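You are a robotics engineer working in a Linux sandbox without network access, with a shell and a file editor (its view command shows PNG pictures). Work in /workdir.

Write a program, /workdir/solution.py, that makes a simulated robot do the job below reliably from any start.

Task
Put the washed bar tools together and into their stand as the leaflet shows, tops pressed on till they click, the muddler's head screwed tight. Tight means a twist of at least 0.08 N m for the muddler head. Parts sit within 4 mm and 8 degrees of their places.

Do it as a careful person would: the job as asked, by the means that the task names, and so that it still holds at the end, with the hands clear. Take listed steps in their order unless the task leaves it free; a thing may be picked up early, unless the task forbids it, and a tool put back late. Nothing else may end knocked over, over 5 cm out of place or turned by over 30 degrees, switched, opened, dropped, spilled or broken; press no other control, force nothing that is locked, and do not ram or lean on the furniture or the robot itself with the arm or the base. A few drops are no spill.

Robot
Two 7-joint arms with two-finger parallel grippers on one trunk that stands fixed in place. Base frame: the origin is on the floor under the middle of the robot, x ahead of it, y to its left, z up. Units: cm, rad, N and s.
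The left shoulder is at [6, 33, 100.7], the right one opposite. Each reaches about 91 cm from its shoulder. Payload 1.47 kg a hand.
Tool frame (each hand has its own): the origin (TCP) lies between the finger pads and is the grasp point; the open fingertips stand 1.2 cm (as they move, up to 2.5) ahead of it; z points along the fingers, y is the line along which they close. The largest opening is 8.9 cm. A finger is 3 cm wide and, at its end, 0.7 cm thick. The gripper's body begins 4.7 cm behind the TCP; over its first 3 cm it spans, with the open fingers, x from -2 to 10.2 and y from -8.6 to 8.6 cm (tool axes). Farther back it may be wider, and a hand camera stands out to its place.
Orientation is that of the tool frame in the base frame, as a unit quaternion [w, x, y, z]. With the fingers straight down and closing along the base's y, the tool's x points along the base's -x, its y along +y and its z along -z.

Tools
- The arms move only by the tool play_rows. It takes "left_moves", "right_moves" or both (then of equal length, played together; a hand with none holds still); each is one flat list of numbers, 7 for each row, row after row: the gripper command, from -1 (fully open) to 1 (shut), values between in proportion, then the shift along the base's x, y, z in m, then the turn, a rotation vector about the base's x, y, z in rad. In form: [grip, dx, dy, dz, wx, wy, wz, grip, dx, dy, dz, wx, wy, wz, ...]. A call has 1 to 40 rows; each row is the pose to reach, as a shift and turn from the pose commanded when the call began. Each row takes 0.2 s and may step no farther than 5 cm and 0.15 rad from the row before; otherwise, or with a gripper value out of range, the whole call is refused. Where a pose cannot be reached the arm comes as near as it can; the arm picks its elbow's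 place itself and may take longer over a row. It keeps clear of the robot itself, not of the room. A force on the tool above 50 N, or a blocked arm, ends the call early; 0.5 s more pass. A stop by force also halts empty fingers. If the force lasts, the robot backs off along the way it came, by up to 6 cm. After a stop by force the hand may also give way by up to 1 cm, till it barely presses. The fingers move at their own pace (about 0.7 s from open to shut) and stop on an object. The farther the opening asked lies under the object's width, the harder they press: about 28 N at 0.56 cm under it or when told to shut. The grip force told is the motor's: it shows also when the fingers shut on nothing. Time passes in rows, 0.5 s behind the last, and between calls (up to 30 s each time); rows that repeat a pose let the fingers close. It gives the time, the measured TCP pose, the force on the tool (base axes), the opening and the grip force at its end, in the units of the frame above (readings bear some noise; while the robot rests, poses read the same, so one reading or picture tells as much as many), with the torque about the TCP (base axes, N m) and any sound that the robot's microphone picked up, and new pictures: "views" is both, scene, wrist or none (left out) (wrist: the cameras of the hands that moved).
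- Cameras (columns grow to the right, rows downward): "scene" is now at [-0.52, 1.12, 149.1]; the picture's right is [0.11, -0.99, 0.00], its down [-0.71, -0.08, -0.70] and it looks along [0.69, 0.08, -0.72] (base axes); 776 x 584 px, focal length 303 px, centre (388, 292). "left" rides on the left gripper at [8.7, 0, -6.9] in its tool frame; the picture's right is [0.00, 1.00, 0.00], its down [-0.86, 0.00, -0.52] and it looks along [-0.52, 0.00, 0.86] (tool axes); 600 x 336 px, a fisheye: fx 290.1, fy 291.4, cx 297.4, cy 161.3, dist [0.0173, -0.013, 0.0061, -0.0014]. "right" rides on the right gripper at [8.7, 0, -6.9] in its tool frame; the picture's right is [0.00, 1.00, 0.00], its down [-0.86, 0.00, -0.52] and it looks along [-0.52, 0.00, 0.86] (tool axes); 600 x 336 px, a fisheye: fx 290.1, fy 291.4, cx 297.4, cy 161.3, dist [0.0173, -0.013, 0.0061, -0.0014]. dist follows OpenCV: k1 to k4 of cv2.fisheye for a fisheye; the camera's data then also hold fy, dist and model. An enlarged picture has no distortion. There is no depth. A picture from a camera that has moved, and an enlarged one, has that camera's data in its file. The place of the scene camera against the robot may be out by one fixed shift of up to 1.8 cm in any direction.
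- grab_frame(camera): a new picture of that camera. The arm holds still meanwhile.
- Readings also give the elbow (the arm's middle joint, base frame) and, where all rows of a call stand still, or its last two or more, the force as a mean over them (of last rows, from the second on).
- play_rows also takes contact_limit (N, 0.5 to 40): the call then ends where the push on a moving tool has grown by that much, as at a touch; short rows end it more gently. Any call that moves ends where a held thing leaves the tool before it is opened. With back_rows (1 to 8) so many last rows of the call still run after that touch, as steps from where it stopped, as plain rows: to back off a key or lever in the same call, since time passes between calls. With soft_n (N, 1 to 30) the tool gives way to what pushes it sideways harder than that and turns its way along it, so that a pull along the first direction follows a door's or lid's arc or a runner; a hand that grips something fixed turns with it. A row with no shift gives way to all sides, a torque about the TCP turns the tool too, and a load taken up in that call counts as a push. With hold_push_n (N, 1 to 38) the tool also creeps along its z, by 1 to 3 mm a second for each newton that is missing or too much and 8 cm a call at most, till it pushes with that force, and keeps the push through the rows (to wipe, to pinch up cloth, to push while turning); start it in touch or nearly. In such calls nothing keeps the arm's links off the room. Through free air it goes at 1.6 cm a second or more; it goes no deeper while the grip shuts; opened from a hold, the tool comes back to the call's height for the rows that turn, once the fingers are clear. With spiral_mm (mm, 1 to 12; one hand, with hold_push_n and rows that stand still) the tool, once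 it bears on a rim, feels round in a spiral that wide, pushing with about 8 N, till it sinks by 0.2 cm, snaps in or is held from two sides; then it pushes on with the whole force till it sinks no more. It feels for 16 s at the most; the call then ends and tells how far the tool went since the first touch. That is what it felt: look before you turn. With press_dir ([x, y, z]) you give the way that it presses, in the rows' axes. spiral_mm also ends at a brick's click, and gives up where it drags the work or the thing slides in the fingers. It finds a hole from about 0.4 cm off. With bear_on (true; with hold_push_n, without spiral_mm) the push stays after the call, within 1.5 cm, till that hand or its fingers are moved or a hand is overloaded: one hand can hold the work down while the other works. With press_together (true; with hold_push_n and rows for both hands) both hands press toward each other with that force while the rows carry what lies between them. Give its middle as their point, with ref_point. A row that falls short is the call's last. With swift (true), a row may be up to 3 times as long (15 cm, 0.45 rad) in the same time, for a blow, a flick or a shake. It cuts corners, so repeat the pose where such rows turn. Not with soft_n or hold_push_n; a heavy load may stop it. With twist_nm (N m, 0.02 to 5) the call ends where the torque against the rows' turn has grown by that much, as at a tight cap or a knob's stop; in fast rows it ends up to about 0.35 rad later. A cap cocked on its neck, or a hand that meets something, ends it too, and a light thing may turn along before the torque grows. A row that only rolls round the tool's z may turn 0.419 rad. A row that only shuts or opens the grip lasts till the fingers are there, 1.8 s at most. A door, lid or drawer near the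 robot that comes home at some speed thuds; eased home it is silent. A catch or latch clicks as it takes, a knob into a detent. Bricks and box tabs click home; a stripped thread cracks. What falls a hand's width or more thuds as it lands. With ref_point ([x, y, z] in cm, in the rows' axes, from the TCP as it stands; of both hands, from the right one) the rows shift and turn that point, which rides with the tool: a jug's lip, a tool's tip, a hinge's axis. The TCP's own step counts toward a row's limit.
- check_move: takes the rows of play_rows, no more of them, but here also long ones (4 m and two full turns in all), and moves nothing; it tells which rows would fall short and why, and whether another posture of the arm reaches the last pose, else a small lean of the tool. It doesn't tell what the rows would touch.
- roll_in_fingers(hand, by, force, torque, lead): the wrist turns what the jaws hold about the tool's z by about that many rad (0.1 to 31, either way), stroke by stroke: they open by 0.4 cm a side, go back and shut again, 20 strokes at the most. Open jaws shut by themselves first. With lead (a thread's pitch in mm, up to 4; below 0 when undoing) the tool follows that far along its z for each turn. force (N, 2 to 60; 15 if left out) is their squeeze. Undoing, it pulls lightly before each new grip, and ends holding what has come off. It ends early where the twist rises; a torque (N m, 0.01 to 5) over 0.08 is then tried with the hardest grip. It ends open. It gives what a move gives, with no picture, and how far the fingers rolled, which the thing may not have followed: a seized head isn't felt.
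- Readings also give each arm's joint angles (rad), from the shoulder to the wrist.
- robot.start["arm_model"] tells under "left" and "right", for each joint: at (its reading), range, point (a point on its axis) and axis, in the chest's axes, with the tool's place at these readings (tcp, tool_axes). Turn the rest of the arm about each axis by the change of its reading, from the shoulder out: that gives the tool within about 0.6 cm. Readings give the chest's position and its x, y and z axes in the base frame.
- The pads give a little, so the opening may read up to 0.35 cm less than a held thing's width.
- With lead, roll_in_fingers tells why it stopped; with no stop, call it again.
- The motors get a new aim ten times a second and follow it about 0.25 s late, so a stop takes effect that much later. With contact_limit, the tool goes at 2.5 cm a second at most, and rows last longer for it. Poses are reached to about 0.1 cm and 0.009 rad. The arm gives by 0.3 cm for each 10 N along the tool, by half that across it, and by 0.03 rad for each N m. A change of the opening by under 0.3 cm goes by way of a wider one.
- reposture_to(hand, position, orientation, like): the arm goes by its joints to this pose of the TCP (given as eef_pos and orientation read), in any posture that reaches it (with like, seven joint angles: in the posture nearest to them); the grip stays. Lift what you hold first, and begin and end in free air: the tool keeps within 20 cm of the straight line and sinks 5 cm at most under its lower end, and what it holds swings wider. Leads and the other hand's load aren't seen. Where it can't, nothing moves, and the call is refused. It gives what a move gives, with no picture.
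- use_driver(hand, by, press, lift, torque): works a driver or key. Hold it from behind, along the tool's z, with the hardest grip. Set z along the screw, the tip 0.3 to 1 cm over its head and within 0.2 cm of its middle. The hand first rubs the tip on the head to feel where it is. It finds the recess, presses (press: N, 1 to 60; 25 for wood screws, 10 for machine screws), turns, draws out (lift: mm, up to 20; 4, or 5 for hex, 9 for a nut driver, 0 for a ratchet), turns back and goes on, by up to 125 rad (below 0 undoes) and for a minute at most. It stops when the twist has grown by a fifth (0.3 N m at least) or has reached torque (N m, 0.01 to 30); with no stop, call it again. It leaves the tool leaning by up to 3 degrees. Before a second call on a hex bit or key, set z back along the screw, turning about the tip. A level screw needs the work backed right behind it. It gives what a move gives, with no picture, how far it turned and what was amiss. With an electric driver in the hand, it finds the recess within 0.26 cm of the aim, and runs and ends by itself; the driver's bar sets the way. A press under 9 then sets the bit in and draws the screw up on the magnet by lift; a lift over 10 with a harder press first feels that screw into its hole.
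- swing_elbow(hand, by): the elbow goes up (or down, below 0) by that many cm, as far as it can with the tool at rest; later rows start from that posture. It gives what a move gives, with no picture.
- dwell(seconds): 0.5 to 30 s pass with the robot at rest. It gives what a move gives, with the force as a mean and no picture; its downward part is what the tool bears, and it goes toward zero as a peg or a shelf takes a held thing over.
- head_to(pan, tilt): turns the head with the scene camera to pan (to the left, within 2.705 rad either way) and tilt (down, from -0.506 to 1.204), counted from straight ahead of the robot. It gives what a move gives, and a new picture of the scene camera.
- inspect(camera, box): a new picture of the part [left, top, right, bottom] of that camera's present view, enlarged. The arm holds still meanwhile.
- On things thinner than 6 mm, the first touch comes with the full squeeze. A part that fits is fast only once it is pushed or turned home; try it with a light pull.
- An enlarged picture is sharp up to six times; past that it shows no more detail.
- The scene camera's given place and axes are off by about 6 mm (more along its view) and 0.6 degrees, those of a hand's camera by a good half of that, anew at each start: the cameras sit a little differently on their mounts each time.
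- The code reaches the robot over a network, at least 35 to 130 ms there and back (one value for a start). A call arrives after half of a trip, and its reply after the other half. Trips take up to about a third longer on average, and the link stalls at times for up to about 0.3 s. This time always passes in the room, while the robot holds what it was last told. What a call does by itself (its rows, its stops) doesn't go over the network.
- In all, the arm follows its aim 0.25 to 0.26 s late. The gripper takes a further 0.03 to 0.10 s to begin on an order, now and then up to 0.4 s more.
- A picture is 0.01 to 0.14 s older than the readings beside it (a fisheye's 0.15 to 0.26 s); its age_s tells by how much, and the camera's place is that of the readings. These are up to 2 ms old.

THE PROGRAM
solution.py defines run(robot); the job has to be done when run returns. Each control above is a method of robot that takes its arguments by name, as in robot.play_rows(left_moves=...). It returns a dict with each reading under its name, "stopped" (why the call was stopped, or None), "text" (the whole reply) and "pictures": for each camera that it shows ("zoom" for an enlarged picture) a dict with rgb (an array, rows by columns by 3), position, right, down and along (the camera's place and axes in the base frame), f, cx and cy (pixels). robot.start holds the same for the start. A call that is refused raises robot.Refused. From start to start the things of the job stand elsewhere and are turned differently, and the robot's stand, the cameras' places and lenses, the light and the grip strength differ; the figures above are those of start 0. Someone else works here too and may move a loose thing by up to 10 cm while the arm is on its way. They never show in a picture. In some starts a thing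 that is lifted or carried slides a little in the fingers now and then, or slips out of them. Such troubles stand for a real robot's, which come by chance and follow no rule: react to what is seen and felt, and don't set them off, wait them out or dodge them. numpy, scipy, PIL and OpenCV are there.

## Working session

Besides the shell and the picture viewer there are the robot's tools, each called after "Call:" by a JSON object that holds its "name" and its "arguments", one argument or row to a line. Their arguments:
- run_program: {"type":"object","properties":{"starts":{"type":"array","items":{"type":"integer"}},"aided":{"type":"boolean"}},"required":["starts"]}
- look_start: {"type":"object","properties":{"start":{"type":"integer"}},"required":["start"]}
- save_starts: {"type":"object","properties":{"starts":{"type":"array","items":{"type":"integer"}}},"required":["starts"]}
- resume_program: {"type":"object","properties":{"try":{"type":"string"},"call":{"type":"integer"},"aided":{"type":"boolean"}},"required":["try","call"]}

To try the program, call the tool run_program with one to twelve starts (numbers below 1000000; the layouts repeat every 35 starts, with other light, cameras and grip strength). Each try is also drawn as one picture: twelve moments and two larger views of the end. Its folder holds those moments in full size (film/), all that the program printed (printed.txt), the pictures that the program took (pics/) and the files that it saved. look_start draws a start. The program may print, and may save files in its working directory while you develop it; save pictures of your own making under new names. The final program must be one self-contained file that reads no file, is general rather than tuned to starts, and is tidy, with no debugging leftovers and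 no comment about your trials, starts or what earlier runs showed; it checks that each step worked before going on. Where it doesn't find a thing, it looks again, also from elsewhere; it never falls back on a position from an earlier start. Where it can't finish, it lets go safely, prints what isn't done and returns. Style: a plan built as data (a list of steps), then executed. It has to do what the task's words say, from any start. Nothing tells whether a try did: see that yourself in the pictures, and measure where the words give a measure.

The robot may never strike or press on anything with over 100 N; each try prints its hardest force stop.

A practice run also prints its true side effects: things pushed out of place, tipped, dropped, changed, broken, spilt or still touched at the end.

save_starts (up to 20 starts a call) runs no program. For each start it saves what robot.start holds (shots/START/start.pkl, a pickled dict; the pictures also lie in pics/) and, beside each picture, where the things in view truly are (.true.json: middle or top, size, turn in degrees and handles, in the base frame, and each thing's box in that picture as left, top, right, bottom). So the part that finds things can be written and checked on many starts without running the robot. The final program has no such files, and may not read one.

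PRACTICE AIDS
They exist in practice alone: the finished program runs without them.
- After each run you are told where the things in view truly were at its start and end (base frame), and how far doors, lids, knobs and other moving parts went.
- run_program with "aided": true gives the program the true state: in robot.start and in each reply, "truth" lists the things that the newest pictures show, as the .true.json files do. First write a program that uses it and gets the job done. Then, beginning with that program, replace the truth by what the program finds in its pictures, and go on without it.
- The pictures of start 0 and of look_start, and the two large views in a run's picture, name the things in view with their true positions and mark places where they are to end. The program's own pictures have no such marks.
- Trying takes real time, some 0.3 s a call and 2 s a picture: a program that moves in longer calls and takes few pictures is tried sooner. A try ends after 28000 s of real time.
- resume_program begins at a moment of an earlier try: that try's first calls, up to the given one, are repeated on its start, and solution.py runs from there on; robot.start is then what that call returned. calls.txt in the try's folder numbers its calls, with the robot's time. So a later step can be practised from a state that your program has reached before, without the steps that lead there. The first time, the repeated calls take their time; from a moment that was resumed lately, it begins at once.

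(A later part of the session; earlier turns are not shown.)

```bash
cd /workdir/dev; cat src/p7_job.py
```

```text
# --------------------------------------------------------------------------
# Looking around
# --------------------------------------------------------------------------

SEARCHES = 2


class Lookout:
    """Finds the things, and finds them again when they have moved."""

    def __init__(self, eyes, world, planner):
        self.eyes, self.world, self.planner = eyes, world, planner
        self.frames, self.first_views = [], []

    def from_head(self):
        """Enlarged views of the two halves of the work area."""
        return [self.eyes.part('scene', frame) for frame in self.frames]

    def retire(self, hand):
        hand.rise(110)
        hand.swing(parked(hand), EASY_POSTURE)

    def from_above(self, hand, points):
        """Views straight down on each of the points."""
        views = []
        for point in points:
            R = attitude(hand.heading_to(point), 30)
            hand.move(Pose(point - R @ self.eyes.on_tool[hand.name].p, R).at_height(104))
            self.eyes.steady()
            views.append(self.eyes.whole(hand.name))
        return views

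    def sweep(self, hand):
        """Views of the hand's half of the work area."""
        tour = ((-11, 29), (7, 29), (7, 9), (-11, 9))
        return self.from_above(hand, [self.world.stand.pose.p + [x, hand.side * y, 0] for x, y in tour])

    def around_stand(self, hand):
        """Enlarged views of the stand from three sides."""
        views, stand = [], self.world.stand
        for aside, pitch in ((-35, 35), (0, 48), (35, 35)):
            hand.move(self.eyes.aim_at(hand, stand.middle + 2 * UP, hand.heading_to(stand.middle) + aside, pitch, 102))
            self.eyes.steady()
            views.append(self.eyes.part(hand.name, (150, 0, 450, 280)))
        return views

    def around_point(self, point, reach):
        """Enlarged views of a place from above and from the sides, taken by the nearest hand that can."""
        views, space = [], Space(self.world)
        for hand in sorted(self.world.hands, key=lambda hand: norm(point - hand.arm.shoulder)):
            for aside, pitch in ((0, 35), (-45, 55), (45, 55), (0, 62)):
                tool = self.eyes.aim_at(hand, point, hand.heading_to(point) + aside, pitch, 104)
                path = len(views) < 3 and self.planner.route(hand, hand.aim, hand.joints, tool, hand.gap, space)[0]
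                if path:
                    with contextlib.suppress(Blocked):
                        hand.move(*path)
                    self.eyes.steady()
                    views.append(self.eyes.zoom(hand.name, point + corners([-reach, -reach, -2], [reach, reach, 4])))
            if not is_parked(hand):
                self.retire(hand)
        return views

    def survey(self):
        """Find the stand, set the cameras right by it, and find everything else."""
        world, stand, rack = self.world, self.world.stand, self.world.rack
        for pan, tilt in ((0, 0.75), (0.3, 0.6), (-0.3, 0.9)):
            for camera in self.eyes.cameras.values():
                camera.mount = Pose()
            wide = self.eyes.turn_head(pan, tilt)
            stand.pose = world.find_block(stand, [wide], np.array([45, -25]), np.array([90, 25]))
            if not stand.pose:
                continue
            self.frames = [self.eyes.frame('scene', stand.pose.p + corners([-22, y, -4], [20, y + 50, 8]))
                           for y in (-4, -46)]
            halves, above, close = self.from_head(), [], []
            for hand in world.hands:
                above += self.sweep(hand)
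                close += self.around_stand(hand)
                self.retire(hand)
            calibrate(stand, close + halves)
            if min(likeness(stand.shape, stand.pose, [view]) for view in close + halves) > LIKELY:
                found = world.find_block(rack, halves, *world.area()) or world.find_block(rack, above, *world.area())
                if found:
                    break
        else:
            raise Trouble('the stand and the rack are not both in sight')
        for name in BYSTANDERS:
            low, high = (stand.pose.p[:2] + corner for corner in BYSTANDERS[name])
            world.assign(world.standing_guesses(world[name], [wide], low, high), [wide, *halves])
        rack.pose = world.refit(rack, halves + above, found).pose
        stand.anchor, rack.anchor, self.first_views = stand.pose, rack.pose, halves
        self.identify(halves + above)

    def identify(self, views):
        """Find the missing things in the views."""
        world = self.world
        head = [view for view in views if view.camera.name == 'scene']
        world.assign([(thing, goal.pose) for thing in world.missing() for goal in world.homes(thing)], views)
        for group in (head, [view for view in views if view not in head]):
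            world.assign([guess for thing in world.missing() if thing.name not in RACKED
                          for guess in world.standing_guesses(thing, group, *world.search_area(thing))], views)

    def hunt(self, thing, head):
        """Look closely wherever a part may have fallen, till it is found."""
        world, best, area = self.world, Fit(None, 0.45 if thing.searches else 0.6), self.world.area(6)
        for view, first in zip(head, self.first_views):
            view.novel = view.changes(first) & view.open_ground(*area) & first.open_ground(*area)
        for point, doubt in world.suspect_points(thing, head):
            close = self.around_point(point, thing.shape.bound + doubt)
            for view in close:
                view.novel = view.open_ground(*area, point[2])
            best = best_of([best, world.fit_fallen(thing, head, close, point)])
            if best.score > GOOD:
                break
        stayed = bool(best.pose) and not thing.astray and norm(best.pose.p - thing.last_pose.p) < 0.6
        thing.pose, thing.astray, thing.faint = best.pose, False, stayed

    def keep_track(self):
        """With both hands parked, check the whole scene, and search for what has gone."""
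        world, head = self.world, self.from_head()
        for block in (world.stand, world.rack):
            world.track_block(block, head)
        for thing in world.check(world.on_counter(), head):
            thing.lose()
        sought, views = [thing for thing in world.missing() if thing.searches < SEARCHES], list(head)
        for thing in [thing for thing in sought if thing.astray]:
            self.hunt(thing, head)
            thing.searches += 1
        self.identify(views)
        for thing in sought:
            if not thing.pose and thing.last_pose and thing.name not in BYSTANDERS:
                self.hunt(thing, head)
        for hand in world.hands:
            if not all(thing.pose for thing in sought):
                views += self.sweep(hand)
                self.retire(hand)
                self.identify(views)
        for thing in world.missing():
            thing.searches += 1
            if thing.name in BYSTANDERS:
                thing.pose, thing.faint = thing.last_pose, True

    def glance(self, hand):
        """Make sure that what the hand's camera shows of the counter is as it was."""
        self.eyes.steady()
        world = self.world
        near = [thing for thing in world.on_counter() if thing.name in LOOSE or norm(thing.middle - hand.pose.p) < 35]
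        gone = world.check([*near, world.stand, world.rack], [self.eyes.whole(hand.name)])
        for thing in gone:
            if thing.anchor:
                thing.faint = True
            else:
                thing.lose()
        if gone:
            raise Trouble('no longer in place: ' + ', '.join(thing.name for thing in gone))

    def close_ups(self, hand, points):
        """An enlarged view of the points from the hand, then one from the head, made to agree on the nearer block."""
        world = self.world
        block = min((world.stand, world.rack), key=lambda b: b.shape.solid.distance(b.pose.local(points)).min())
        near = block.shape.solid.distance(block.pose.local(points)).min() < 1
        self.eyes.steady()
        view = self.eyes.zoom(hand.name, points)
        if near:
            world.follow_block(block, view)
        yield view
        view = self.eyes.zoom('scene', points)
        if near:
            register(view, block, world.known(block))
        yield view

    def confirm(self, hand, thing, caught=None):
        """Look closely at a thing that rests under the hand, or may have caught on its way, and note where it is."""
        views = []
        for view in self.close_ups(hand, np.vstack([thing.cloud(), around(thing.pose.p, 3)])):
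            views.append(view)
            found = self.world.refit(thing, views)
            if found.score > GOOD and not askew(thing.pose):
                break
        else:
            other = self.world.refit(thing, views, caught) if caught else found
            found = other if other.score > found.score + 0.15 else found
        if found.score > LIKELY and self.world.reversed(thing, found.pose, views[:1]):
            thing.pose = end_for_end(thing.shape, found.pose)
            raise Trouble(f'the {thing.name} is the other way round')
        if found.score > DOUBTFUL:
            thing.pose = found.pose
        elif not thing.faint:
            thing.lose()
            raise Trouble(f'the {thing.name} is not where it was')

    def look_over(self):
        """Look at all that stands in the stand from two sides, and forget what is not there."""
        world, views = self.world, self.from_head()
        for hand in world.hands:
            hand.move(self.eyes.aim_at(hand, world.stand.middle + 6 * UP, hand.heading_to(world.stand.middle), 50, 112))
            self.eyes.steady()
            views.append(self.eyes.zoom(hand.name, np.vstack([world.stand.cloud(), world.stand.cloud() + 14 * UP])))
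            self.retire(hand)
        for thing in world.check([world[name] for name in LOOSE + RACKED if world.in_place(world[name])], views):
            thing.lose()
        if world.missing():
            for thing in world.missing():
                thing.searches = 0
            self.keep_track()


# --------------------------------------------------------------------------
# Handling the parts
# --------------------------------------------------------------------------

# Where to try a part's foot, from where the pictures put it.
TAPS = [(0, 0), (0, 0), *(about_z(angle)[:2, 0] * radius for radius in (0.17, 0.34)
                          for angle in (0, 180, 60, 240, 120, 300))]
SIGHT_HEIGHT, FREE_AIR = 2.4, 116.0
PRESS_FORCES = (14, 20, 26)
THREAD_PITCH = 0.15
FULL_THREAD = 1080
FIRM_TORQUE, LEAST_TORQUE = 0.15, 0.1


class Job:
    def __init__(self, robot):
        self.link = Link(robot)
        self.hands = [Hand(self.link, name) for name in ('left', 'right')]
        self.world = World(self.hands)
        self.eyes = Eyes(self.link, self.hands)
        self.planner = Planner(self.world)
        self.lookout = Lookout(self.eyes, self.world, self.planner)
        self.fastened, self.screwed = set(), 0

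    def begin(self):
        for hand in self.hands:
            hand.swing(parked(hand), EASY_POSTURE)
        self.lookout.survey()

    @contextlib.contextmanager
    def trying(self, way):
        """Remember a way on which the arm is blocked, so that another is planned next time."""
        try:
            yield
        except Blocked:
            self.planner.failed.append(way.tool)
            raise

    def reach(self, way, thing):
        """Bring the open hand from its parking place round a thing; returns how the grip had to shift."""
        hand, planned = way.hand, thing.pose
        path, posture = self.planner.approach(way)
        if not path:
            raise Blocked(f'there is no clear way to the {thing.name}')
        hand.swing(path[-1], posture)
        hand.move(*path[-2::-1], opening=way.opening)
        self.lookout.glance(hand)
        if hand.feel(way.hover.p - hand.aim.p, 4, 0.5):
            self.missed(thing, way.tool, 'the hand met something over it')
        self.lookout.confirm(hand, thing)
        self.lookout.glance(hand)
        pinch = planned.local(way.tool.apply([0, 0, 1.5]))[2] * UP
        shift = thing.pose.apply(pinch) - planned.apply(pinch)
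        if norm(shift) > max(0.3, way.room - 0.3) or thing.pose.axis @ planned.axis < 0.97:
            raise Trouble(f'the {thing.name} is not as it seemed from afar')
        hand.move(way.hover + shift)
        hand.way_out = way.hover + shift
        if not hand.feel(way.tool.p - way.hover.p, 4, 0.5):
            hand.trim(np.zeros(3), way.tool.p + shift, 0.08)
        elif norm(way.tool.p + shift - hand.pose.p) < 0.3 and askew(planned):
            hand.move(hand.aim + 0.1 * UP)
        else:
            self.missed(thing, way.tool, 'the fingers met something on their way to it')
        return shift

    def missed(self, thing, tool, why):
        """Give up a grip; the thing is then looked at anew."""
        self.planner.failed.append(tool)
        thing.lose(astray=True)
        raise Trouble(f'no grip on the {thing.name}: {why}')

    def close_on(self, hand, thing, width):
        hand.grip(0)
        if not width - 0.45 < hand.gap < width + 0.3 or hand.gap < 0.12:
            self.missed(thing, hand.aim, f'the fingers closed to {hand.gap} cm where it is {width} cm wide')

    def withdraw(self, hand):
        """Open the hand and draw it back from the part it was at."""
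        if hand.way_out:
            hand.load = None
            hand.grip(hand.free_opening)
            way_out, hand.way_out = hand.way_out, None
            hand.move(way_out)

    def park(self, hand):
        self.withdraw(hand)
        if not is_parked(hand):
            path, _ = self.planner.way_home(hand, hand.aim, hand.joints, hand.gap)
            if path:
                hand.move(*path)
            self.lookout.retire(hand)

    def touch_down(self, hand):
        """Bring the fingertips all but onto the surface, if that is near, so that they get round a thin part."""
        if Space(self.world).over_surfaces(hand.pose.apply(gripper(hand.gap).skin)).min() < 0.5:
            if hand.feel(-0.7 * UP, 3, 0.08):
                hand.move(hand.aim + 0.08 * UP)

    def fetch(self, thing, transfer):
        hand, pose = transfer.pick.hand, thing.pose
        hand.free_opening = transfer.pick.opening
        hand.origin = next((home for home in self.world.homes(thing) if norm(home.pose.p - pose.p) < 0.6),
                           Goal(None, pose.p, 0, pose.R))
        self.reach(transfer.pick, thing)
        if transfer.grip.width < 1.5 and askew(pose):
            self.touch_down(hand)
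        self.close_on(hand, thing, transfer.grip.width)
        hand.take(thing)
        self.fastened.discard(thing)
        self.lift(hand, transfer.pick.lift)
        hand.way_out = None

    def lift(self, hand, height):
        """Draw the load straight up, going on after a passing jolt; if it is held fast, let it down again."""
        start = hand.aim.p[2]
        for _ in range(3):
            if not hand.feel((start + height - hand.aim.p[2]) * UP, 10, 0.4):
                return
            if norm(hand.reading('wrist_force')) > 9:
                break
        hand.feel((start - hand.aim.p[2]) * UP, 14, 0.3)
        raise Trouble(f'the {hand.load.name} does not come free')

    def line_up(self, hand, goal, height, aside=(0, 0)):
        """Hold the load as it is to rest, but this high over the rim; returns how far it had to be moved."""
        part, place = hand.pose @ hand.hold, goal.pose
        R = turn(np.cross(part.axis, place.axis))
        if hand.load.shape.blade and goal.base:
            R = about_z(wrapped(place.yaw - Pose(R=R @ part.R).yaw, 180)) @ R
        foot = place.p + [*aside, goal.depth + height]
        hand.move(hand.aim.turned(R, part.p) + (foot - part.p))
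        hand.trim(hand.hold.p, foot, 0.15 * min(height, 1))
        return max(norm(level(foot - part.p)), norm(rotvec(R)) * 5)

    def sight(self, hand, goal):
        """Look at the load and at where it is to go."""
        thing = hand.load
        points = [thing.cloud(), around(goal.pose.p + goal.depth * UP, 3)]
        points += [around(goal.host.pose.p + 3 * UP, 3)] if goal.host else []
        views = list(self.lookout.close_ups(hand, np.vstack(points)))
        self.world.refit_load(hand, views)
        if self.world.reversed(thing, thing.pose, views[:1]) and goal is not hand.origin:
            origin = end_for_end(thing.shape, hand.origin.pose)
            hand.hold = hand.first_hold = end_for_end(thing.shape, hand.hold)
            hand.origin = Goal(None, origin.p, 0, origin.R)
            raise Trouble(f'the {thing.name} is the other way round')
        if goal.host:
            found = self.world.refit(goal.host, views, reaches=(0.15, 0.08, 0.05))
            if found.score > LIKELY:
                goal.host.pose = found.pose

    def short_of(self, hand, goal):
        return (hand.pose @ hand.hold).p[2] - goal.pose.p[2]

    def lower(self, hand, goal, early):
        """Let the load down into its place; True unless it met the rim, which then tells its height."""
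        hand.feel(((early or -0.6) - self.short_of(hand, goal)) * UP, 3, 0.15)
        over_rim = self.short_of(hand, goal) - goal.depth
        if not goal.base or over_rim < -0.45:
            return True
        hand.hold = hand.pose.inverse() @ (hand.pose @ hand.hold + -max(0, over_rim) * UP)
        return False

    def seat(self, hand, goal, early):
        """Push the load lightly home; True if it is so far in that it may be let go."""
        if goal.base and self.short_of(hand, goal) > early + 0.25:
            hand.feel(((early or -0.3) - self.short_of(hand, goal)) * UP, 7, 0.15)
        return self.short_of(hand, goal) < max(early + 0.6, goal.depth / 2)

    def press(self, hand):
        """Press the load down till it clicks; True if it did."""
        for force in PRESS_FORCES:
            if 'snap' not in self.link.sounds:
                hand.play([hand.aim] * 10, hold_push_n=force, press_dir=[0, 0, -1])
        hand.move(hand.aim + 0.03 * max(0, hand.reading('wrist_force')[2] - 2) * UP)
        return 'snap' in self.link.sounds and 'pop' not in self.link.sounds

    def bring_over(self, hand, goal, heading):
        """Carry the load to over its goal, and see how it sits in the fingers; returns the way to the goal."""
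        for _ in range(5):
            way, path = self.planner.delivery(hand, goal, heading)
            if not path:
                hand.feel((FREE_AIR - hand.aim.p[2]) * UP, 4, 2)
                hand.swing(way.tool.at_height(FREE_AIR), way.posture)
                continue
            there = norm(path[-1].p - hand.aim.p) < 2 and norm(rotvec(path[-1].R @ hand.aim.R.T)) < 0.2
            if not (there or hand.carry(*path)):
                self.world.refit_load(hand, list(self.lookout.close_ups(hand, hand.load.cloud())))
                continue
            self.line_up(hand, goal, SIGHT_HEIGHT)
            self.sight(hand, goal)
            if self.line_up(hand, goal, SIGHT_HEIGHT) < 0.35:
                return way
        raise Trouble(f'the {hand.load.name} does not line up with its place')

    def deliver(self, hand, goal, heading, clicks=False):
        """Carry the load to its goal, seat it and let go of it."""
        thing = hand.load
        for aside in TAPS:
            way = self.bring_over(hand, goal, heading)
            heading = bearing(way.tool.axis)
            self.line_up(hand, goal, 0.3, aside)
            self.link.sounds.clear()
            if self.lower(hand, goal, way.early) and (self.press(hand) if clicks else self.seat(hand, goal, way.early)):
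                break
            hand.feel((goal.depth + SIGHT_HEIGHT - self.short_of(hand, goal)) * UP, 12, 0.3)
        else:
            raise Trouble(f'the {thing.name} does not go in')
        if clicks:
            self.fastened.add(thing)
        hand.free_opening, hand.way_out = way.opening, hand.aim + (way.hover.p - way.tool.p)
        self.withdraw(hand)
        if goal.pose.tilt > 5:
            thing.lose(astray=True)
            return
        if thing.shape.blade:
            self.eyes.steady(3)  # It rocks in its hole for a while.
        released, thing.pose, thing.faint = thing.pose, Pose(goal.pose.p, about_z(thing.pose.yaw)), False
        self.lookout.confirm(hand, thing, caught=released)

    def convey(self, thing, transfer, clicks=False):
        with self.trying(transfer.pick):
            self.fetch(thing, transfer)
        with self.trying(transfer.place):
            self.deliver(transfer.pick.hand, transfer.goal, bearing(transfer.place.tool.axis), clicks)

    def make_room(self, plan, *busy):
        """Make a plan with plan(ignored things), or None; loose parts that cramp it are moved aside first."""
        found = plan(())
        if least_room(found) >= FAIR:
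            return found
        waiting = [thing for thing in self.world.known(*busy) if thing.name in LOOSE and thing.on_counter()]
        ideal = waiting and plan(waiting)
        if least_room(ideal) < least_room(found) + 0.3:
            return found
        sweep = [piece for way in ways_of(ideal) for piece in sweep_of(way)]
        moved = [self.set_aside(thing, sweep) for thing in waiting
                 if thing.pose and is_swept(thing.cloud(), sweep, AMPLE)]
        if not all(thing.pose for thing in busy):
            raise Trouble(f'the {busy[0].name} is out of sight')
        return plan(()) if any(moved) else found

    def set_aside(self, thing, sweep):
        """Move a loose part out of an arm's sweep; False if there is no way to."""
        spots = list(itertools.islice(self.planner.free_spots(thing, sweep=sweep), 4))
        transfers = itertools.chain((self.planner.transfer(thing, spot) for spot in spots),
                                    (self.planner.rescue(thing, spot) for spot in spots[:1]))
        transfer = next(filter(None, transfers), None)
        if transfer:
            self.convey(thing, transfer)
            self.park(transfer.pick.hand)
            self.lookout.keep_track()
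        return bool(transfer)

    def put(self, thing, clicks=False):
        """Bring a part to its place, or, if no one grip does that, a step nearer to it."""
        goal = self.world.goal(thing)
        transfer = (self.make_room(functools.partial(self.planner.transfer, thing, goal), thing)
                    or self.make_room(functools.partial(self.planner.rescue, thing, goal), thing))
        if not transfer:
            raise Stuck(f'no grip on the {thing.name} keeps clear of the other things')
        self.convey(thing, transfer, clicks and transfer.goal is goal)

    def press_on(self, thing):
        self.put(thing, clicks=True)

    def twist(self, turner, holder, head):
        """The torque (N m) with which the turning hand tightens the head against the holding hand."""
        self.eyes.steady()
        torques = [hand.reading('torque') + np.cross(hand.pose.p - head.pose.p, hand.reading('wrist_force')) / 100
                   for hand in (turner, holder)]
        return (torques[0] - torques[1])[2] / 2

    def tighten(self, turner, holder, head):
        """Turn on by small steps; True once the twist is firm, or stays high enough while the fingers slip."""
        twists = []
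        for _ in range(10):
            turner.play([turner.aim.turned(about_z(-angle), head.pose.p) for angle in (1, 2)])
            twists.append(self.twist(turner, holder, head))
            if twists[-1] >= FIRM_TORQUE:
                return True
        return min(np.median(twists[-6:]), twists[-1]) >= LEAST_TORQUE

    def screw(self, head):
        """Hold the handle with one hand, and turn its head with the other till it is tight."""
        if not self.world.in_place(head):
            return self.put(head)
        handle, width = self.world.goal(head).host, 2 * head.shape.radius
        ways = self.make_room(functools.partial(self.planner.screwing, head, handle), head, handle)
        if not ways:
            raise Stuck('the two hands find no room at the muddler')
        hold, way = ways
        holder, turner = hold.hand, way.hand
        holder.free_opening, turner.free_opening = hold.opening, way.opening
        with self.trying(hold):
            self.reach(hold, handle)
        self.close_on(holder, handle, 2 * handle.shape.radius)
        with self.trying(way):
            start = way.tool + self.reach(way, head)
        arc = [start.turned(about_z(-angle), head.pose.p) + -angle / 360 * THREAD_PITCH * UP
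               for angle in np.linspace(0, way.arc, int(way.arc / 7) + 2)]
        for _ in range(int(2 * FULL_THREAD / way.arc)):
            self.close_on(turner, head, width)
            stiff = turner.play(arc[1:], twist_nm=FIRM_TORQUE)
            if stiff and self.screwed > FULL_THREAD / 4 and self.tighten(turner, holder, head):
                self.fastened.add(head)
                head.pose = head.pose + -FULL_THREAD / 360 * THREAD_PITCH * UP
                return
            back = [pose for pose in arc[::-1] if wrapped(pose.yaw - turner.aim.yaw) > 0]
            if stiff and self.screwed <= FULL_THREAD / 4:
                turner.play(back)  # It has started askew: undo this stroke.
                back = []
            self.screwed += way.arc
            turner.grip(width + 0.9)
            turner.play(back)
        raise Trouble('it does not get tight')

    def put_back(self, hand):
        if hand.load and not hand.way_out:
            self.deliver(hand, hand.origin, bearing(hand.pose.axis))

    def put_down(self, hand):
        """Set a load that cannot go back down at the first place that the hand can get to."""
        if hand.load and not hand.way_out:
            for place in self.planner.stopovers(hand.load):
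                if any(self.planner.ways_with_load(hand, place, bearing(hand.pose.axis))):
                    hand.origin = place
                    return self.put_back(hand)

    def let_go(self, hand):
        """Let a load that has no place down on what is under it."""
        if hand.load and not hand.way_out:
            thing, hand.way_out = hand.load, hand.aim
            hand.feel((COUNTER - thing.cloud()[:, 2].min() - 0.5) * UP, 2, 0.3)
            hand.load = None
            thing.lose(astray=True)

    def tidy_up(self):
        """Put back whatever is still held, and park the hands."""
        for hand in sorted(self.hands, key=lambda hand: -hand.pose.p[2]):
            for action in (self.put_back, self.put_down, self.let_go, self.park):
                try:
                    action(hand)
                except Trouble as trouble:
                    print(trouble)
            self.park(hand)

    def safely(self, action, *arguments):
        """Do something and tidy up, whatever comes of it; returns the trouble that it met, or None."""
        try:
            action(*arguments)
        except Exception as trouble:
            print(trouble)
            return trouble
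        finally:
            self.tidy_up()
```

```bash
cd /workdir/dev; cat src/p8_plan.py; cat src/p5_world.py
```

```text
# --------------------------------------------------------------------------
# The plan
# --------------------------------------------------------------------------

Step = namedtuple('Step', 'action part')
BACK_ROWS = [
    Step(Job.put, 'body'),
    Step(Job.press_on, 'top'),
    Step(Job.press_on, 'cap'),
    Step(Job.put, 'stirrer 2'),
    Step(Job.put, 'julep'),
    Step(Job.put, 'stirrer 1'),
    Step(Job.put, 'reamer'),
    Step(Job.put, 'handle'),
    Step(Job.put, 'bottle'),
    Step(Job.press_on, 'pourer'),
    Step(Job.put, 'head'),
    Step(Job.screw, 'head'),
]
FRONT_ROW = [
    Step(Job.put, 'large thimble'),
    Step(Job.put, 'small thimble'),
    Step(Job.put, 'pick 1'),
    Step(Job.put, 'pick 2'),
    Step(Job.put, 'pick 3'),
    Step(Job.put, 'pick 4'),
]
PLAN = BACK_ROWS + FRONT_ROW
# The front row bars the way to the muddler, so the back rows are checked and mended before it is begun.
ROUNDS = (BACK_ROWS, PLAN, PLAN, PLAN)
ATTEMPTS = 6
PATIENCE = 4500  # s


def is_done(job, step):
    thing = job.world[step.part]
    return job.world.in_place(thing) and (step.action is Job.put or thing in job.fastened)


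def is_ready(job, step):
    """Whether the step's part is in sight, and what it goes on is in place."""
    thing = job.world[step.part]
    host = job.world.goal(thing).host
    return thing.pose and (not host or job.world.in_place(host))


def attempt(job, step):
    """Try a step once, and look at what has come of it; False if there is no use in trying again for now."""
    if job.link.readings['t'] > PATIENCE:
        raise Trouble('the job takes too long')
    trouble = job.safely(step.action, job, job.world[step.part])
    job.safely(job.lookout.keep_track)
    return not isinstance(trouble, Stuck)


def run(robot):
    job = Job(robot)
    try:
        job.begin()
        for steps in ROUNDS:
            for step in steps:
                for _ in range(ATTEMPTS):
                    if is_done(job, step) or not is_ready(job, step) or not attempt(job, step):
                        break
            job.safely(job.lookout.look_over)
            if all(is_done(job, step) for step in PLAN):
                break
    except Exception as trouble:
        print(f'stopped: {trouble}')
    undone = [f'{step.action.__name__} {step.part}' for step in PLAN if not is_done(job, step)]
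    print('not done: ' + ', '.join(undone) if undone else 'all done')


# --------------------------------------------------------------------------
# Keeping track of where things are
# --------------------------------------------------------------------------

LOOSE = ('body', 'top', 'cap', 'bottle', 'handle', 'head', 'reamer', 'large thimble', 'small thimble')
RACKED = ('stirrer 1', 'stirrer 2', 'julep', 'pourer', 'pick 1', 'pick 2', 'pick 3', 'pick 4')
# Other things that may stand near, with the corners of the part of the counter to search, from the stand.
LEFT, BACK, RIGHT = ((-22, 20), (20, 55)), ((10, -30), (36, 35)), ((-22, -68), (22, -38))
BYSTANDERS = {'red syrup': LEFT, 'green syrup': LEFT, 'carafe': BACK, 'kettle': BACK, 'cup 1': RIGHT, 'cup 2': RIGHT}
# Parts that go on other parts: the host, the height of the part's foot on it, and how deep the two overlap.
MOUNTS = {'top': ('body', 8.9, 0.9), 'cap': ('top', 3.7, 1.45), 'pourer': ('bottle', 8.3, 1.3),
          'head': ('handle', 12.9, 0.9)}
WORK_AREA = (np.array([-22.0, -44.0]), np.array([22.0, 44.0]))
SLENDER = ('pick', 'stirrer', 'julep')
SURE, GOOD, LIKELY, DOUBTFUL = 0.72, 0.65, 0.5, 0.33


class Goal(namedtuple('Goal', 'base point depth axes', defaults=[None])):
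    """Where a part's foot is to rest: a point of its base, that deep under the rim; with no base, in the open."""

    @property
    def pose(self):
        if not self.base:
            return Pose(self.point, self.axes)
        return Pose(self.base.pose.apply(self.point), about_z(self.base.pose.yaw))

    @property
    def host(self):
        return self.base if self.base and isinstance(self.base.shape, Turned) else None


class Eyes:
    """The three cameras."""

    def __init__(self, link, hands):
        self.link, self.hands = link, {hand.name: hand for hand in hands}
        self.cameras = {'scene': Camera('scene', 1.5), **{name: Camera(name, 0.4) for name in self.hands}}
        self.plain = {name: self._view(name, picture) for name, picture in link.readings['pictures'].items()}
        self.on_tool = {name: hand.pose.inverse() @ self.plain[name].stated for name, hand in self.hands.items()}

    def _view(self, name, picture, margin=1.0):
        limbs = [(hand.pose, gripper(hand.gap), 0.03 if hand.name == name else 0.3) for hand in self.hands.values()]
        limbs += [(Pose(), hand.arm.limbs(hand.joints), margin) for hand in self.hands.values() if hand.name != name]
        return View(picture, self.cameras[name], limbs)

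    def turn_head(self, pan, tilt):
        self.plain['scene'] = self._view('scene', self.link.call('head_to', pan=pan, tilt=tilt)['pictures']['scene'])
        return self.plain['scene']

    def steady(self, seconds=0.5):
        self.link.call('dwell', seconds=seconds)

    def whole(self, name):
        return self._view(name, self.link.call('grab_frame', camera=name)['pictures'][name])

    def part(self, name, frame, margin=1.0):
        reply = self.link.call('inspect', camera=name, box=[int(x) for x in frame])
        return self._view(name, reply['pictures']['zoom'], margin)

    def frame(self, name, points):
        """The part of a camera's present view that takes in the points."""
        plain = self.plain[name]
        place = self.hands[name].pose @ self.on_tool[name] if name in self.hands else plain.stated
        uv = np.clip(plain.project(points, place @ plain.camera.mount), 0, plain.size)
        size = np.clip(np.ptp(uv, axis=0) + 10, 120, plain.size)
        corner = np.clip((uv.min(0) + uv.max(0) - size) / 2, 0, plain.size - size)
        return (*corner, *(corner + size))

    def zoom(self, name, points):
        """A close-up of the points; it looks closely past the arms, which are slimmer than their boxes."""
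        return self.part(name, self.frame(name, points), margin=-0.7)

    def aim_at(self, hand, point, heading, pitch, height):
        """The tool pose at this height from which the hand's camera sees the point above the fingers."""
        camera = Pose(R=attitude(heading, pitch)) @ self.on_tool[hand.name]
        ray = camera.R @ [0, -0.15, 1]
        return Pose(point + ray * (height + camera.p[2] - point[2]) / ray[2] - camera.p, attitude(heading, pitch))


def corners(low, high):
    return np.array(list(itertools.product(*zip(low, high))), float)


def around(point, reach):
    return point + corners([-reach] * 3, [reach] * 3)


def lattice(low, high, step):
    """The middles of level square tiles that cover a rectangle."""
    counts = np.maximum(1, np.ceil((high - low) / step))
    xs, ys = ((a + b) / 2 + step * (np.arange(n) - (n - 1) / 2) for a, b, n in zip(low, high, counts))
    return [np.array([x, y]) for x in xs for y in ys]


class World:
    """All things, and how they are found and followed in the pictures."""

    def __init__(self, hands):
        self.hands = hands
        self.things = {name: Thing(name) for name in ('stand', 'rack', *LOOSE, *RACKED, *BYSTANDERS)}
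        self.stand, self.rack = self['stand'], self['rack']

    def __getitem__(self, name):
        return self.things[name]

    def known(self, *but):
        return [thing for thing in self.things.values() if thing.pose and thing not in but]

    def missing(self):
        """The things of the job that are not found, and any other that was seen before and has gone."""
        return [thing for thing in self.things.values()
                if not thing.pose and (thing.name not in BYSTANDERS or thing.last_pose)]

    def area(self, margin=0.0):
        return self.stand.pose.p[:2] + WORK_AREA[0] - margin, self.stand.pose.p[:2] + WORK_AREA[1] + margin

    def goal(self, thing):
        """Where a part is to end."""
        if thing.name in MOUNTS:
            host, height, depth = MOUNTS[thing.name]
            return Goal(self[host], height * UP, depth)
        return Goal(self.stand, self.stand.shape.seat(thing.name, HOLE_DEPTH), HOLE_DEPTH)

    def rack_seat(self, thing):
        depth = MOUNTS[thing.name][2] if thing.name in MOUNTS else HOLE_DEPTH
        return Goal(self.rack, self.rack.shape.seat(thing.name, depth), depth)

    def homes(self, thing):
        """The seats in which a part may be found."""
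        goals = [self.goal(thing)] if thing.name in LOOSE + RACKED else []
        goals += [self.rack_seat(thing)] if thing.name in RACKED else []
        return [goal for goal in goals if goal.base.pose]

    def in_place(self, thing):
        goal = self.goal(thing)
        if not (thing.pose and goal.base.pose) or (goal.host and not self.in_place(goal.host)):
            return False
        off = thing.pose.apply(goal.depth * UP) - goal.pose.apply(goal.depth * UP)
        if thing.shape.blade and (abs(wrapped(thing.pose.yaw - goal.pose.yaw, 180)) > 6
                                  or norm(level(thing.middle - goal.pose.p)) > 0.38):
            return False
        return norm(level(off)) < (0.35 if goal.host else 0.5) and -0.7 < off[2] < 0.35 and thing.pose.tilt < 7

    def sunk(self, thing):
        """How far a thing must rise to come out of whatever it stands in."""
        cloud = thing.cloud()
        foot = cloud[cloud[:, 2].argmin()]
        rims = [other.cloud()[:, 2].max() for other in self.known(thing) if (
            other.shape.solid.distance(other.pose.local(foot[None]))[0] < 0 if isinstance(other.shape, Block)
            else other.pose.p[2] < foot[2] - 1 and norm(level(thing.middle - other.middle)) < other.shape.radius)]
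        return max(0, max(rims, default=0) - foot[2])

    def refit(self, thing, views, pose=None, reaches=(0.35, 0.2, 0.1, 0.06)):
        """Fit a thing that rests at about this pose, with the freedom that its support leaves it."""
        pose, others, slender = pose or thing.pose, self.known(thing), thing.kind in SLENDER
        if isinstance(thing.shape, Block):
            doubt = (1, 1, 0, 0, 0, 0.1)
        elif pose.tilt > 12:
            doubt = (1, 1, 0, 0, 0, 0.2)
        elif pose.p[2] < COUNTER + 0.3:
            doubt = (1, 1, 0, 0, 0, 0)
        elif slender:
            doubt = (0.1, 0.1, 0, 0.05, 0.05, 0.3 if thing.shape.blade else 0)
        else:
            doubt = (0.15, 0.15, 0, 0.01, 0.01, 0)
        best = fit(thing.shape, pose, views, doubt, reaches, others)
        if slender and pose.tilt < 12 and best.score < SURE:
            starts = leanings(thing.shape, pose, views[0], others)
            best = best_of([best, *(fit(thing.shape, start, views, doubt, reaches[-3:], others) for start in starts)])
        return best

    def move_block(self, block, pose):
        """Note a block's new pose; what stands in it goes along."""
        held, change = [hand.load for hand in self.hands], pose @ block.pose.inverse()
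        riders = [thing for thing in self.known(block, *held) if not thing.on_counter()
                  and block.shape.solid.distance(block.pose.local(thing.pose.at_height(COUNTER + 1).p[None]))[0] < 0]
        for thing in (block, *riders):
            thing.pose = change @ thing.pose

    def follow_block(self, block, view):
        """Refit a block in a close view."""
        others, shifts = self.known(block), square(0.6, 0.05)
        scores = scan(view, block.shape, block.anchor, shifts, others, spacing=6) - 0.6 * norm(shifts) ** 2
        found = fit(block.shape, block.anchor + shifts[scores.argmax()], [view], (0.2, 0.2, 0, 0, 0, 0), (0.1, 0.06),
                    others)
        self.move_block(block, found.pose if found.score > LIKELY else block.anchor)

    def track_block(self, block, views):
        """Follow a block in the head's views, even if it has been moved far."""
        self.move_block(block, block.anchor)
        found = self.refit(block, views)
        pose = found.pose if found.score > LIKELY else self.find_block(block, views, *self.area())
        if pose and norm(pose.apply(block.shape.skin) - block.cloud()).max() > 0.3:
            block.anchor, block.faint = pose, False
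            self.move_block(block, pose)

    def refit_load(self, hand, views):
        """Find how the load sits in the fingers, where it may have slid or swung since it was taken."""
        thing, tool = hand.load, hand.pose
        pose = tool @ hand.first_hold @ Pose(hand.first_hold.local(hand.hold.p)[2] * UP)
        across = unit(np.cross(tool.R[:, 1], pose.axis))
        frame = Pose(hand.pinch(pose), np.column_stack([across, np.cross(pose.axis, across), pose.axis]))

        def attempt(slide, swing, play=0.5):
            start = frame @ Pose(slide * UP, about_y(swing)) @ frame.inverse() @ pose
            doubt = (0.5, 0.1, play, 0.03, 0.2 if thing.kind in SLENDER else 0.4 * play + 0.01,
                     0.4 if thing.shape.blade else 0)
            found = fit(thing.shape, start, views, doubt, (0.3, 0.15, 0.08, 0.05), self.known(thing), frame)
            return self.by_its_foot(thing, found.pose, frame, views) if thing.shape.blade else found

        unmoved, best = attempt(0, 0, play=0.01), attempt(0, 0)
        if unmoved.score < SURE:
            best = best_of(attempt(*start) for start in itertools.product((0.4, 0, -0.4, -0.8, -1.2, -1.7), fan(5, 1)))
        if best.score < LIKELY:
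            swung = itertools.product((0, -0.6, -1.2), fan(6, 4)[3:])
            slid = itertools.product((-2.3, -3, -3.7), fan(8, 1))
            far = best_of(attempt(*start) for start in (*swung, *slid))
            best = far if far.score > LIKELY else best
        if best.score < unmoved.score + 0.04:
            best = unmoved
        if best.score > DOUBTFUL:
            hand.hold, thing.pose = tool.inverse() @ best.pose, best.pose

    def by_its_foot(self, thing, pose, pinch, views):
        """A load's fit with its foot, if in view, counting for half, as a blade near the lens outweighs all else."""
        foot, others, shifts, head = Stretch(thing.shape, 0, 1), self.known(thing), square(0.6, 0.04), views[-1]
        scores = scan(head, foot, pose, shifts, others, blur=0.6, spacing=1) - 0.3 * norm(shifts) ** 2
        lever = pose.p - pinch.p
        start = pose.turned(turn(np.cross(lever, shifts[scores.argmax()]) / (lever @ lever)), pinch.p)
        swung = fit(foot, start, [head], (0, 0, 0, 0.1, 0.1, 0), (0.12, 0.08), others, pinch).pose

        def rated(option):
            in_view = min(1, sum(len(view.outline(foot, option, others)[0]) for view in views) / 20)
            likenesses = [likeness(shape, option, views, others) for shape in (thing.shape, foot)]
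            return Fit(option, np.average(likenesses, weights=(1, in_view)))

        return best_of(map(rated, (pose, swung)))

    def shows(self, thing, view):
        """Whether enough of a thing is in view to tell if it is there."""
        others = self.known(thing)
        blocks = [other for other in others if isinstance(other.shape, Block)]
        edges = thing.pose.apply(thing.shape.edges(thing.pose.local(view.pose.p), 0.4)[0])
        above_holes = np.all([block.shape.solid.distance(block.pose.local(edges)) > 0 for block in blocks], 0)
        seen = view.clear(edges[above_holes], others)
        return len(seen) and seen.mean() > 0.55 and len(view.outline(thing.shape, thing.pose, others)[0]) > 25

    def check(self, things, views):
        """Follow those of the things that should show in the views; returns the ones that are not there."""
        gone = []
        for thing in things:
            telling = [view for view in views if not thing.faint and self.shows(thing, view)]
            if telling and max(likeness(thing.shape, thing.pose, [v], self.known(thing)) for v in telling) < DOUBTFUL:
                best = best_of(self.refit(thing, [view]) for view in telling)
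                if best.score < DOUBTFUL:
                    gone.append(thing)
                elif best.score > LIKELY and thing.on_counter():
                    thing.pose = best.pose
        return gone

    def on_counter(self):
        held = [hand.load for hand in self.hands]
        return [thing for thing in self.known(*held) if thing.on_counter()]

    def collides(self, thing, pose):
        """Whether a thing cannot be at this pose for another that is there."""
        cloud, middle = pose.apply(thing.shape.skin), pose.apply(thing.shape.centre)
        others = [other for other in self.known(thing) if not any(
            MOUNTS.get(a.name, [None])[0] == b.name for a, b in ((thing, other), (other, thing)))]
        return any(norm(middle - other.middle) < 1.5 or 'thimble' not in other.name
                   and (other.shape.depth(other.pose.local(cloud)) > 0.3).mean() > 0.03 for other in others)

    def assign(self, guesses, views):
        """Give things their places, surest first, and near ones before far ones. guesses is a list of (thing, pose)."""
        fits = []
        for thing, pose in guesses:
            pose, score = self.refit(thing, views, pose, (0.4, 0.2, 0.1))
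            moved = norm(pose.p - thing.last_pose.p) if thing.last_pose else np.nan
            fits.append((score - 0.2 * (moved > 20), moved < 0.6, thing, pose))
        for score, stayed, thing, pose in sorted(fits, key=lambda f: -f[0]):
            enough = DOUBTFUL if stayed or (thing.name in BYSTANDERS and not thing.last_pose) else LIKELY
            if not thing.pose and score > enough and not self.collides(thing, pose):
                thing.pose, thing.faint = pose, stayed

    def search_area(self, thing):
        """The corners of the part of the counter where a missing thing may be."""
        low, high = self.area()
        if not thing.last_pose:
            return low, high
        near = thing.last_pose.p[:2] - 14, thing.last_pose.p[:2] + 14
        return near if thing.name in BYSTANDERS else (np.minimum(low, near[0]), np.maximum(high, near[1]))

    def standing_guesses(self, thing, views, low, high):
        """Where within a rectangle a thing may stand on the counter, as judged from each view."""
        guesses = []
        for view in views:
            close = view.camera.name != 'scene'
            tile = 4 if close else max(7, 2 * thing.shape.radius)
            poses = [Pose([*xy, COUNTER]) for xy in lattice(low, high, tile)
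                     if not close or norm(xy - view.pose.p[:2]) < 15]
            guesses += proposals(thing.shape, poses, tile / 2, [view], self.known(), 1 if close else 2)
        if thing.last_pose:
            guesses += proposals(thing.shape, [Pose(thing.last_pose.at_height(COUNTER).p)], 2, views, self.known(), 1)
        return [(thing, pose) for pose in guesses]

    def find_block(self, block, views, low, high):
        """The pose of a block within a rectangle, or None."""
        poses = [Pose([*xy, COUNTER + block.shape.height], about_z(yaw))
                 for xy in lattice(low, high, 10) for yaw in fan(3, 5)]
        best = best_of(self.refit(block, views, pose, (0.8, 0.4, 0.2))
                       for pose in proposals(block.shape, poses, 5, views, self.known(block), 20))
        return best.pose if best.score > 0.45 else None

    def suspect_points(self, thing, views):
        """Where a fallen part may lie, and within what distance: by what is new in the head's views, or as it was."""
        shape, last, found = thing.shape, thing.last_pose.p, []
        for view in views:
            view.mark_unexplained(self.known(), solid=True)
            for pose in tumbled_poses(shape, [view], view, 3):
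                middle, eye = pose.apply(shape.centre), view.pose.p
                point = eye + (middle - eye) * (COUNTER + 2.5 - eye[2]) / (middle[2] - eye[2])
                support = sketch_support(view, shape, middle[None], pose.axis[None], 0.12)[0]
                found.append((support / (1 + (norm(level(point - last)) / 35) ** 2), point))
        points = []
        for _, point in sorted(found, key=lambda f: -f[0])[:4]:
            if all(norm(point - other) > 4 for other in points):
                points.append(point)
        host = self.goal(thing).host
        if host and host.pose and norm(level(host.middle - last)) < 6:
            points.insert(0, host.pose.apply(host.shape.length * UP))
        return [(point, 3.5) for point in points] + [(level(last) + (COUNTER + 2.5) * UP, 11)]

    def fit_fallen(self, thing, head, close, point):
        """The best fit near a point of a part that may lie at any tilt."""
        shape, others = thing.shape, self.known(thing)
        head = max(head, key=lambda view: -norm(view.project(point) - view.centre))
        for view in close:
            view.mark_unexplained(others)
        views = [head, *close]
        starts = [pose for lead in views[:2] for pose in tumbled_poses(shape, views, lead, 4, point[2] - 2.5)]
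        starts = [spun(pose, spin) for pose in distinct(starts, 6) for spin in range(0, 180 if shape.blade else 1, 45)]
        starts += [thing.last_pose, *(goal.pose for goal in self.homes(thing))]
        starts += [pose for _, pose in self.standing_guesses(thing, views[:2], point[:2] - 10, point[:2] + 10)]

        def attempt(pose):
            found = fit(shape, pose, views, (1, 1, 1, 0.2, 0.2, 0.3 if shape.blade else 0), (0.3, 0.15, 0.08), others,
                        pose @ Pose(shape.centre))
            seen = [view.novelty(shape, found.pose, others) for view in close]
            marks = sum(view.shows_mark(shape, found.pose.apply([shape.centre]), found.pose.axis)[0] for view in views)
            possible = (found.pose.apply(shape.skin)[:, 2].min() > COUNTER - 0.5 and sum(len(s) > 25 for s in seen) > 1
                        and np.concatenate(seen).mean() > 0.6 and marks > 1 and not self.collides(thing, found.pose))
            return found if possible else Fit(pose, -1)

        best = best_of(attempt(pose) for pose in starts if norm(level(pose.p - point)) < 16)
        if best.score <= DOUBTFUL:
            return best
        twin = best_of(attempt(end_for_end(shape, best.pose) + 0.7 * slide * best.pose.axis) for slide in fan(1, 2))
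        options = []
        for pose in [found.pose for found in (best, twin) if found.score > DOUBTFUL]:
            stayed = norm(pose.apply(shape.centre) - thing.last_pose.apply(shape.centre)) < 2
            for start in (pose, *laid_flat(shape, pose)):
                found = self.refit(thing, views, self.at_rest(thing, start), (0.15, 0.08))
                weight = 1 + 0.15 * (start is not pose) + 0.1 * stayed * (pose.axis @ thing.last_pose.axis)
                options.append((weight * evidence(shape, found.pose, views, others), found))
        pose, score = max(options, key=lambda option: option[0])[1]
        moved = norm(pose.apply(shape.centre) - thing.last_pose.apply(shape.centre)) > 0.6
        thing.tumbled |= score > DOUBTFUL and (askew(pose) or thing.astray and moved)
        return Fit(end_for_end(shape, pose) if self.reversed(thing, pose, close) else pose, score)

    def reversed(self, thing, pose, views):
        """Whether a hollow part is really the other way round; the views are asked only once it has tumbled."""
        if not (thing.shape.hollow and thing.tumbled):
            return thing.shape.hollow and pose.tilt > 165
        as_is, turned = (evidence(thing.shape.hollow, p, views, self.known(thing))
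                         for p in (pose, end_for_end(thing.shape, pose)))
        return turned > as_is + 6

    def at_rest(self, thing, pose):
        """The pose, moved onto the seat or surface that it all but rests on."""
        shape, middle = thing.shape, pose.apply(thing.shape.centre)
        for home in self.homes(thing):
            if pose.tilt < 8 and norm(home.pose.p - pose.p) < 0.5:
                return Pose(home.pose.p, about_z(pose.yaw))
        if thing.name in LOOSE and abs(pose.axis[2]) > 0.99:
            pose = pose_along(shape, middle, np.sign(pose.axis[2]) * UP)
        floors = [COUNTER, *(block.pose.p[2] - z for block in (self.stand, self.rack) for z in (0, HOLE_DEPTH))]
        gaps = np.array(floors) - pose.apply(shape.skin)[:, 2].min()
        gap = gaps[np.abs(gaps).argmin()] if abs(gaps[0]) > 0.45 else gaps[0]
        return pose + gap * UP if abs(gap) < 0.5 else pose
```

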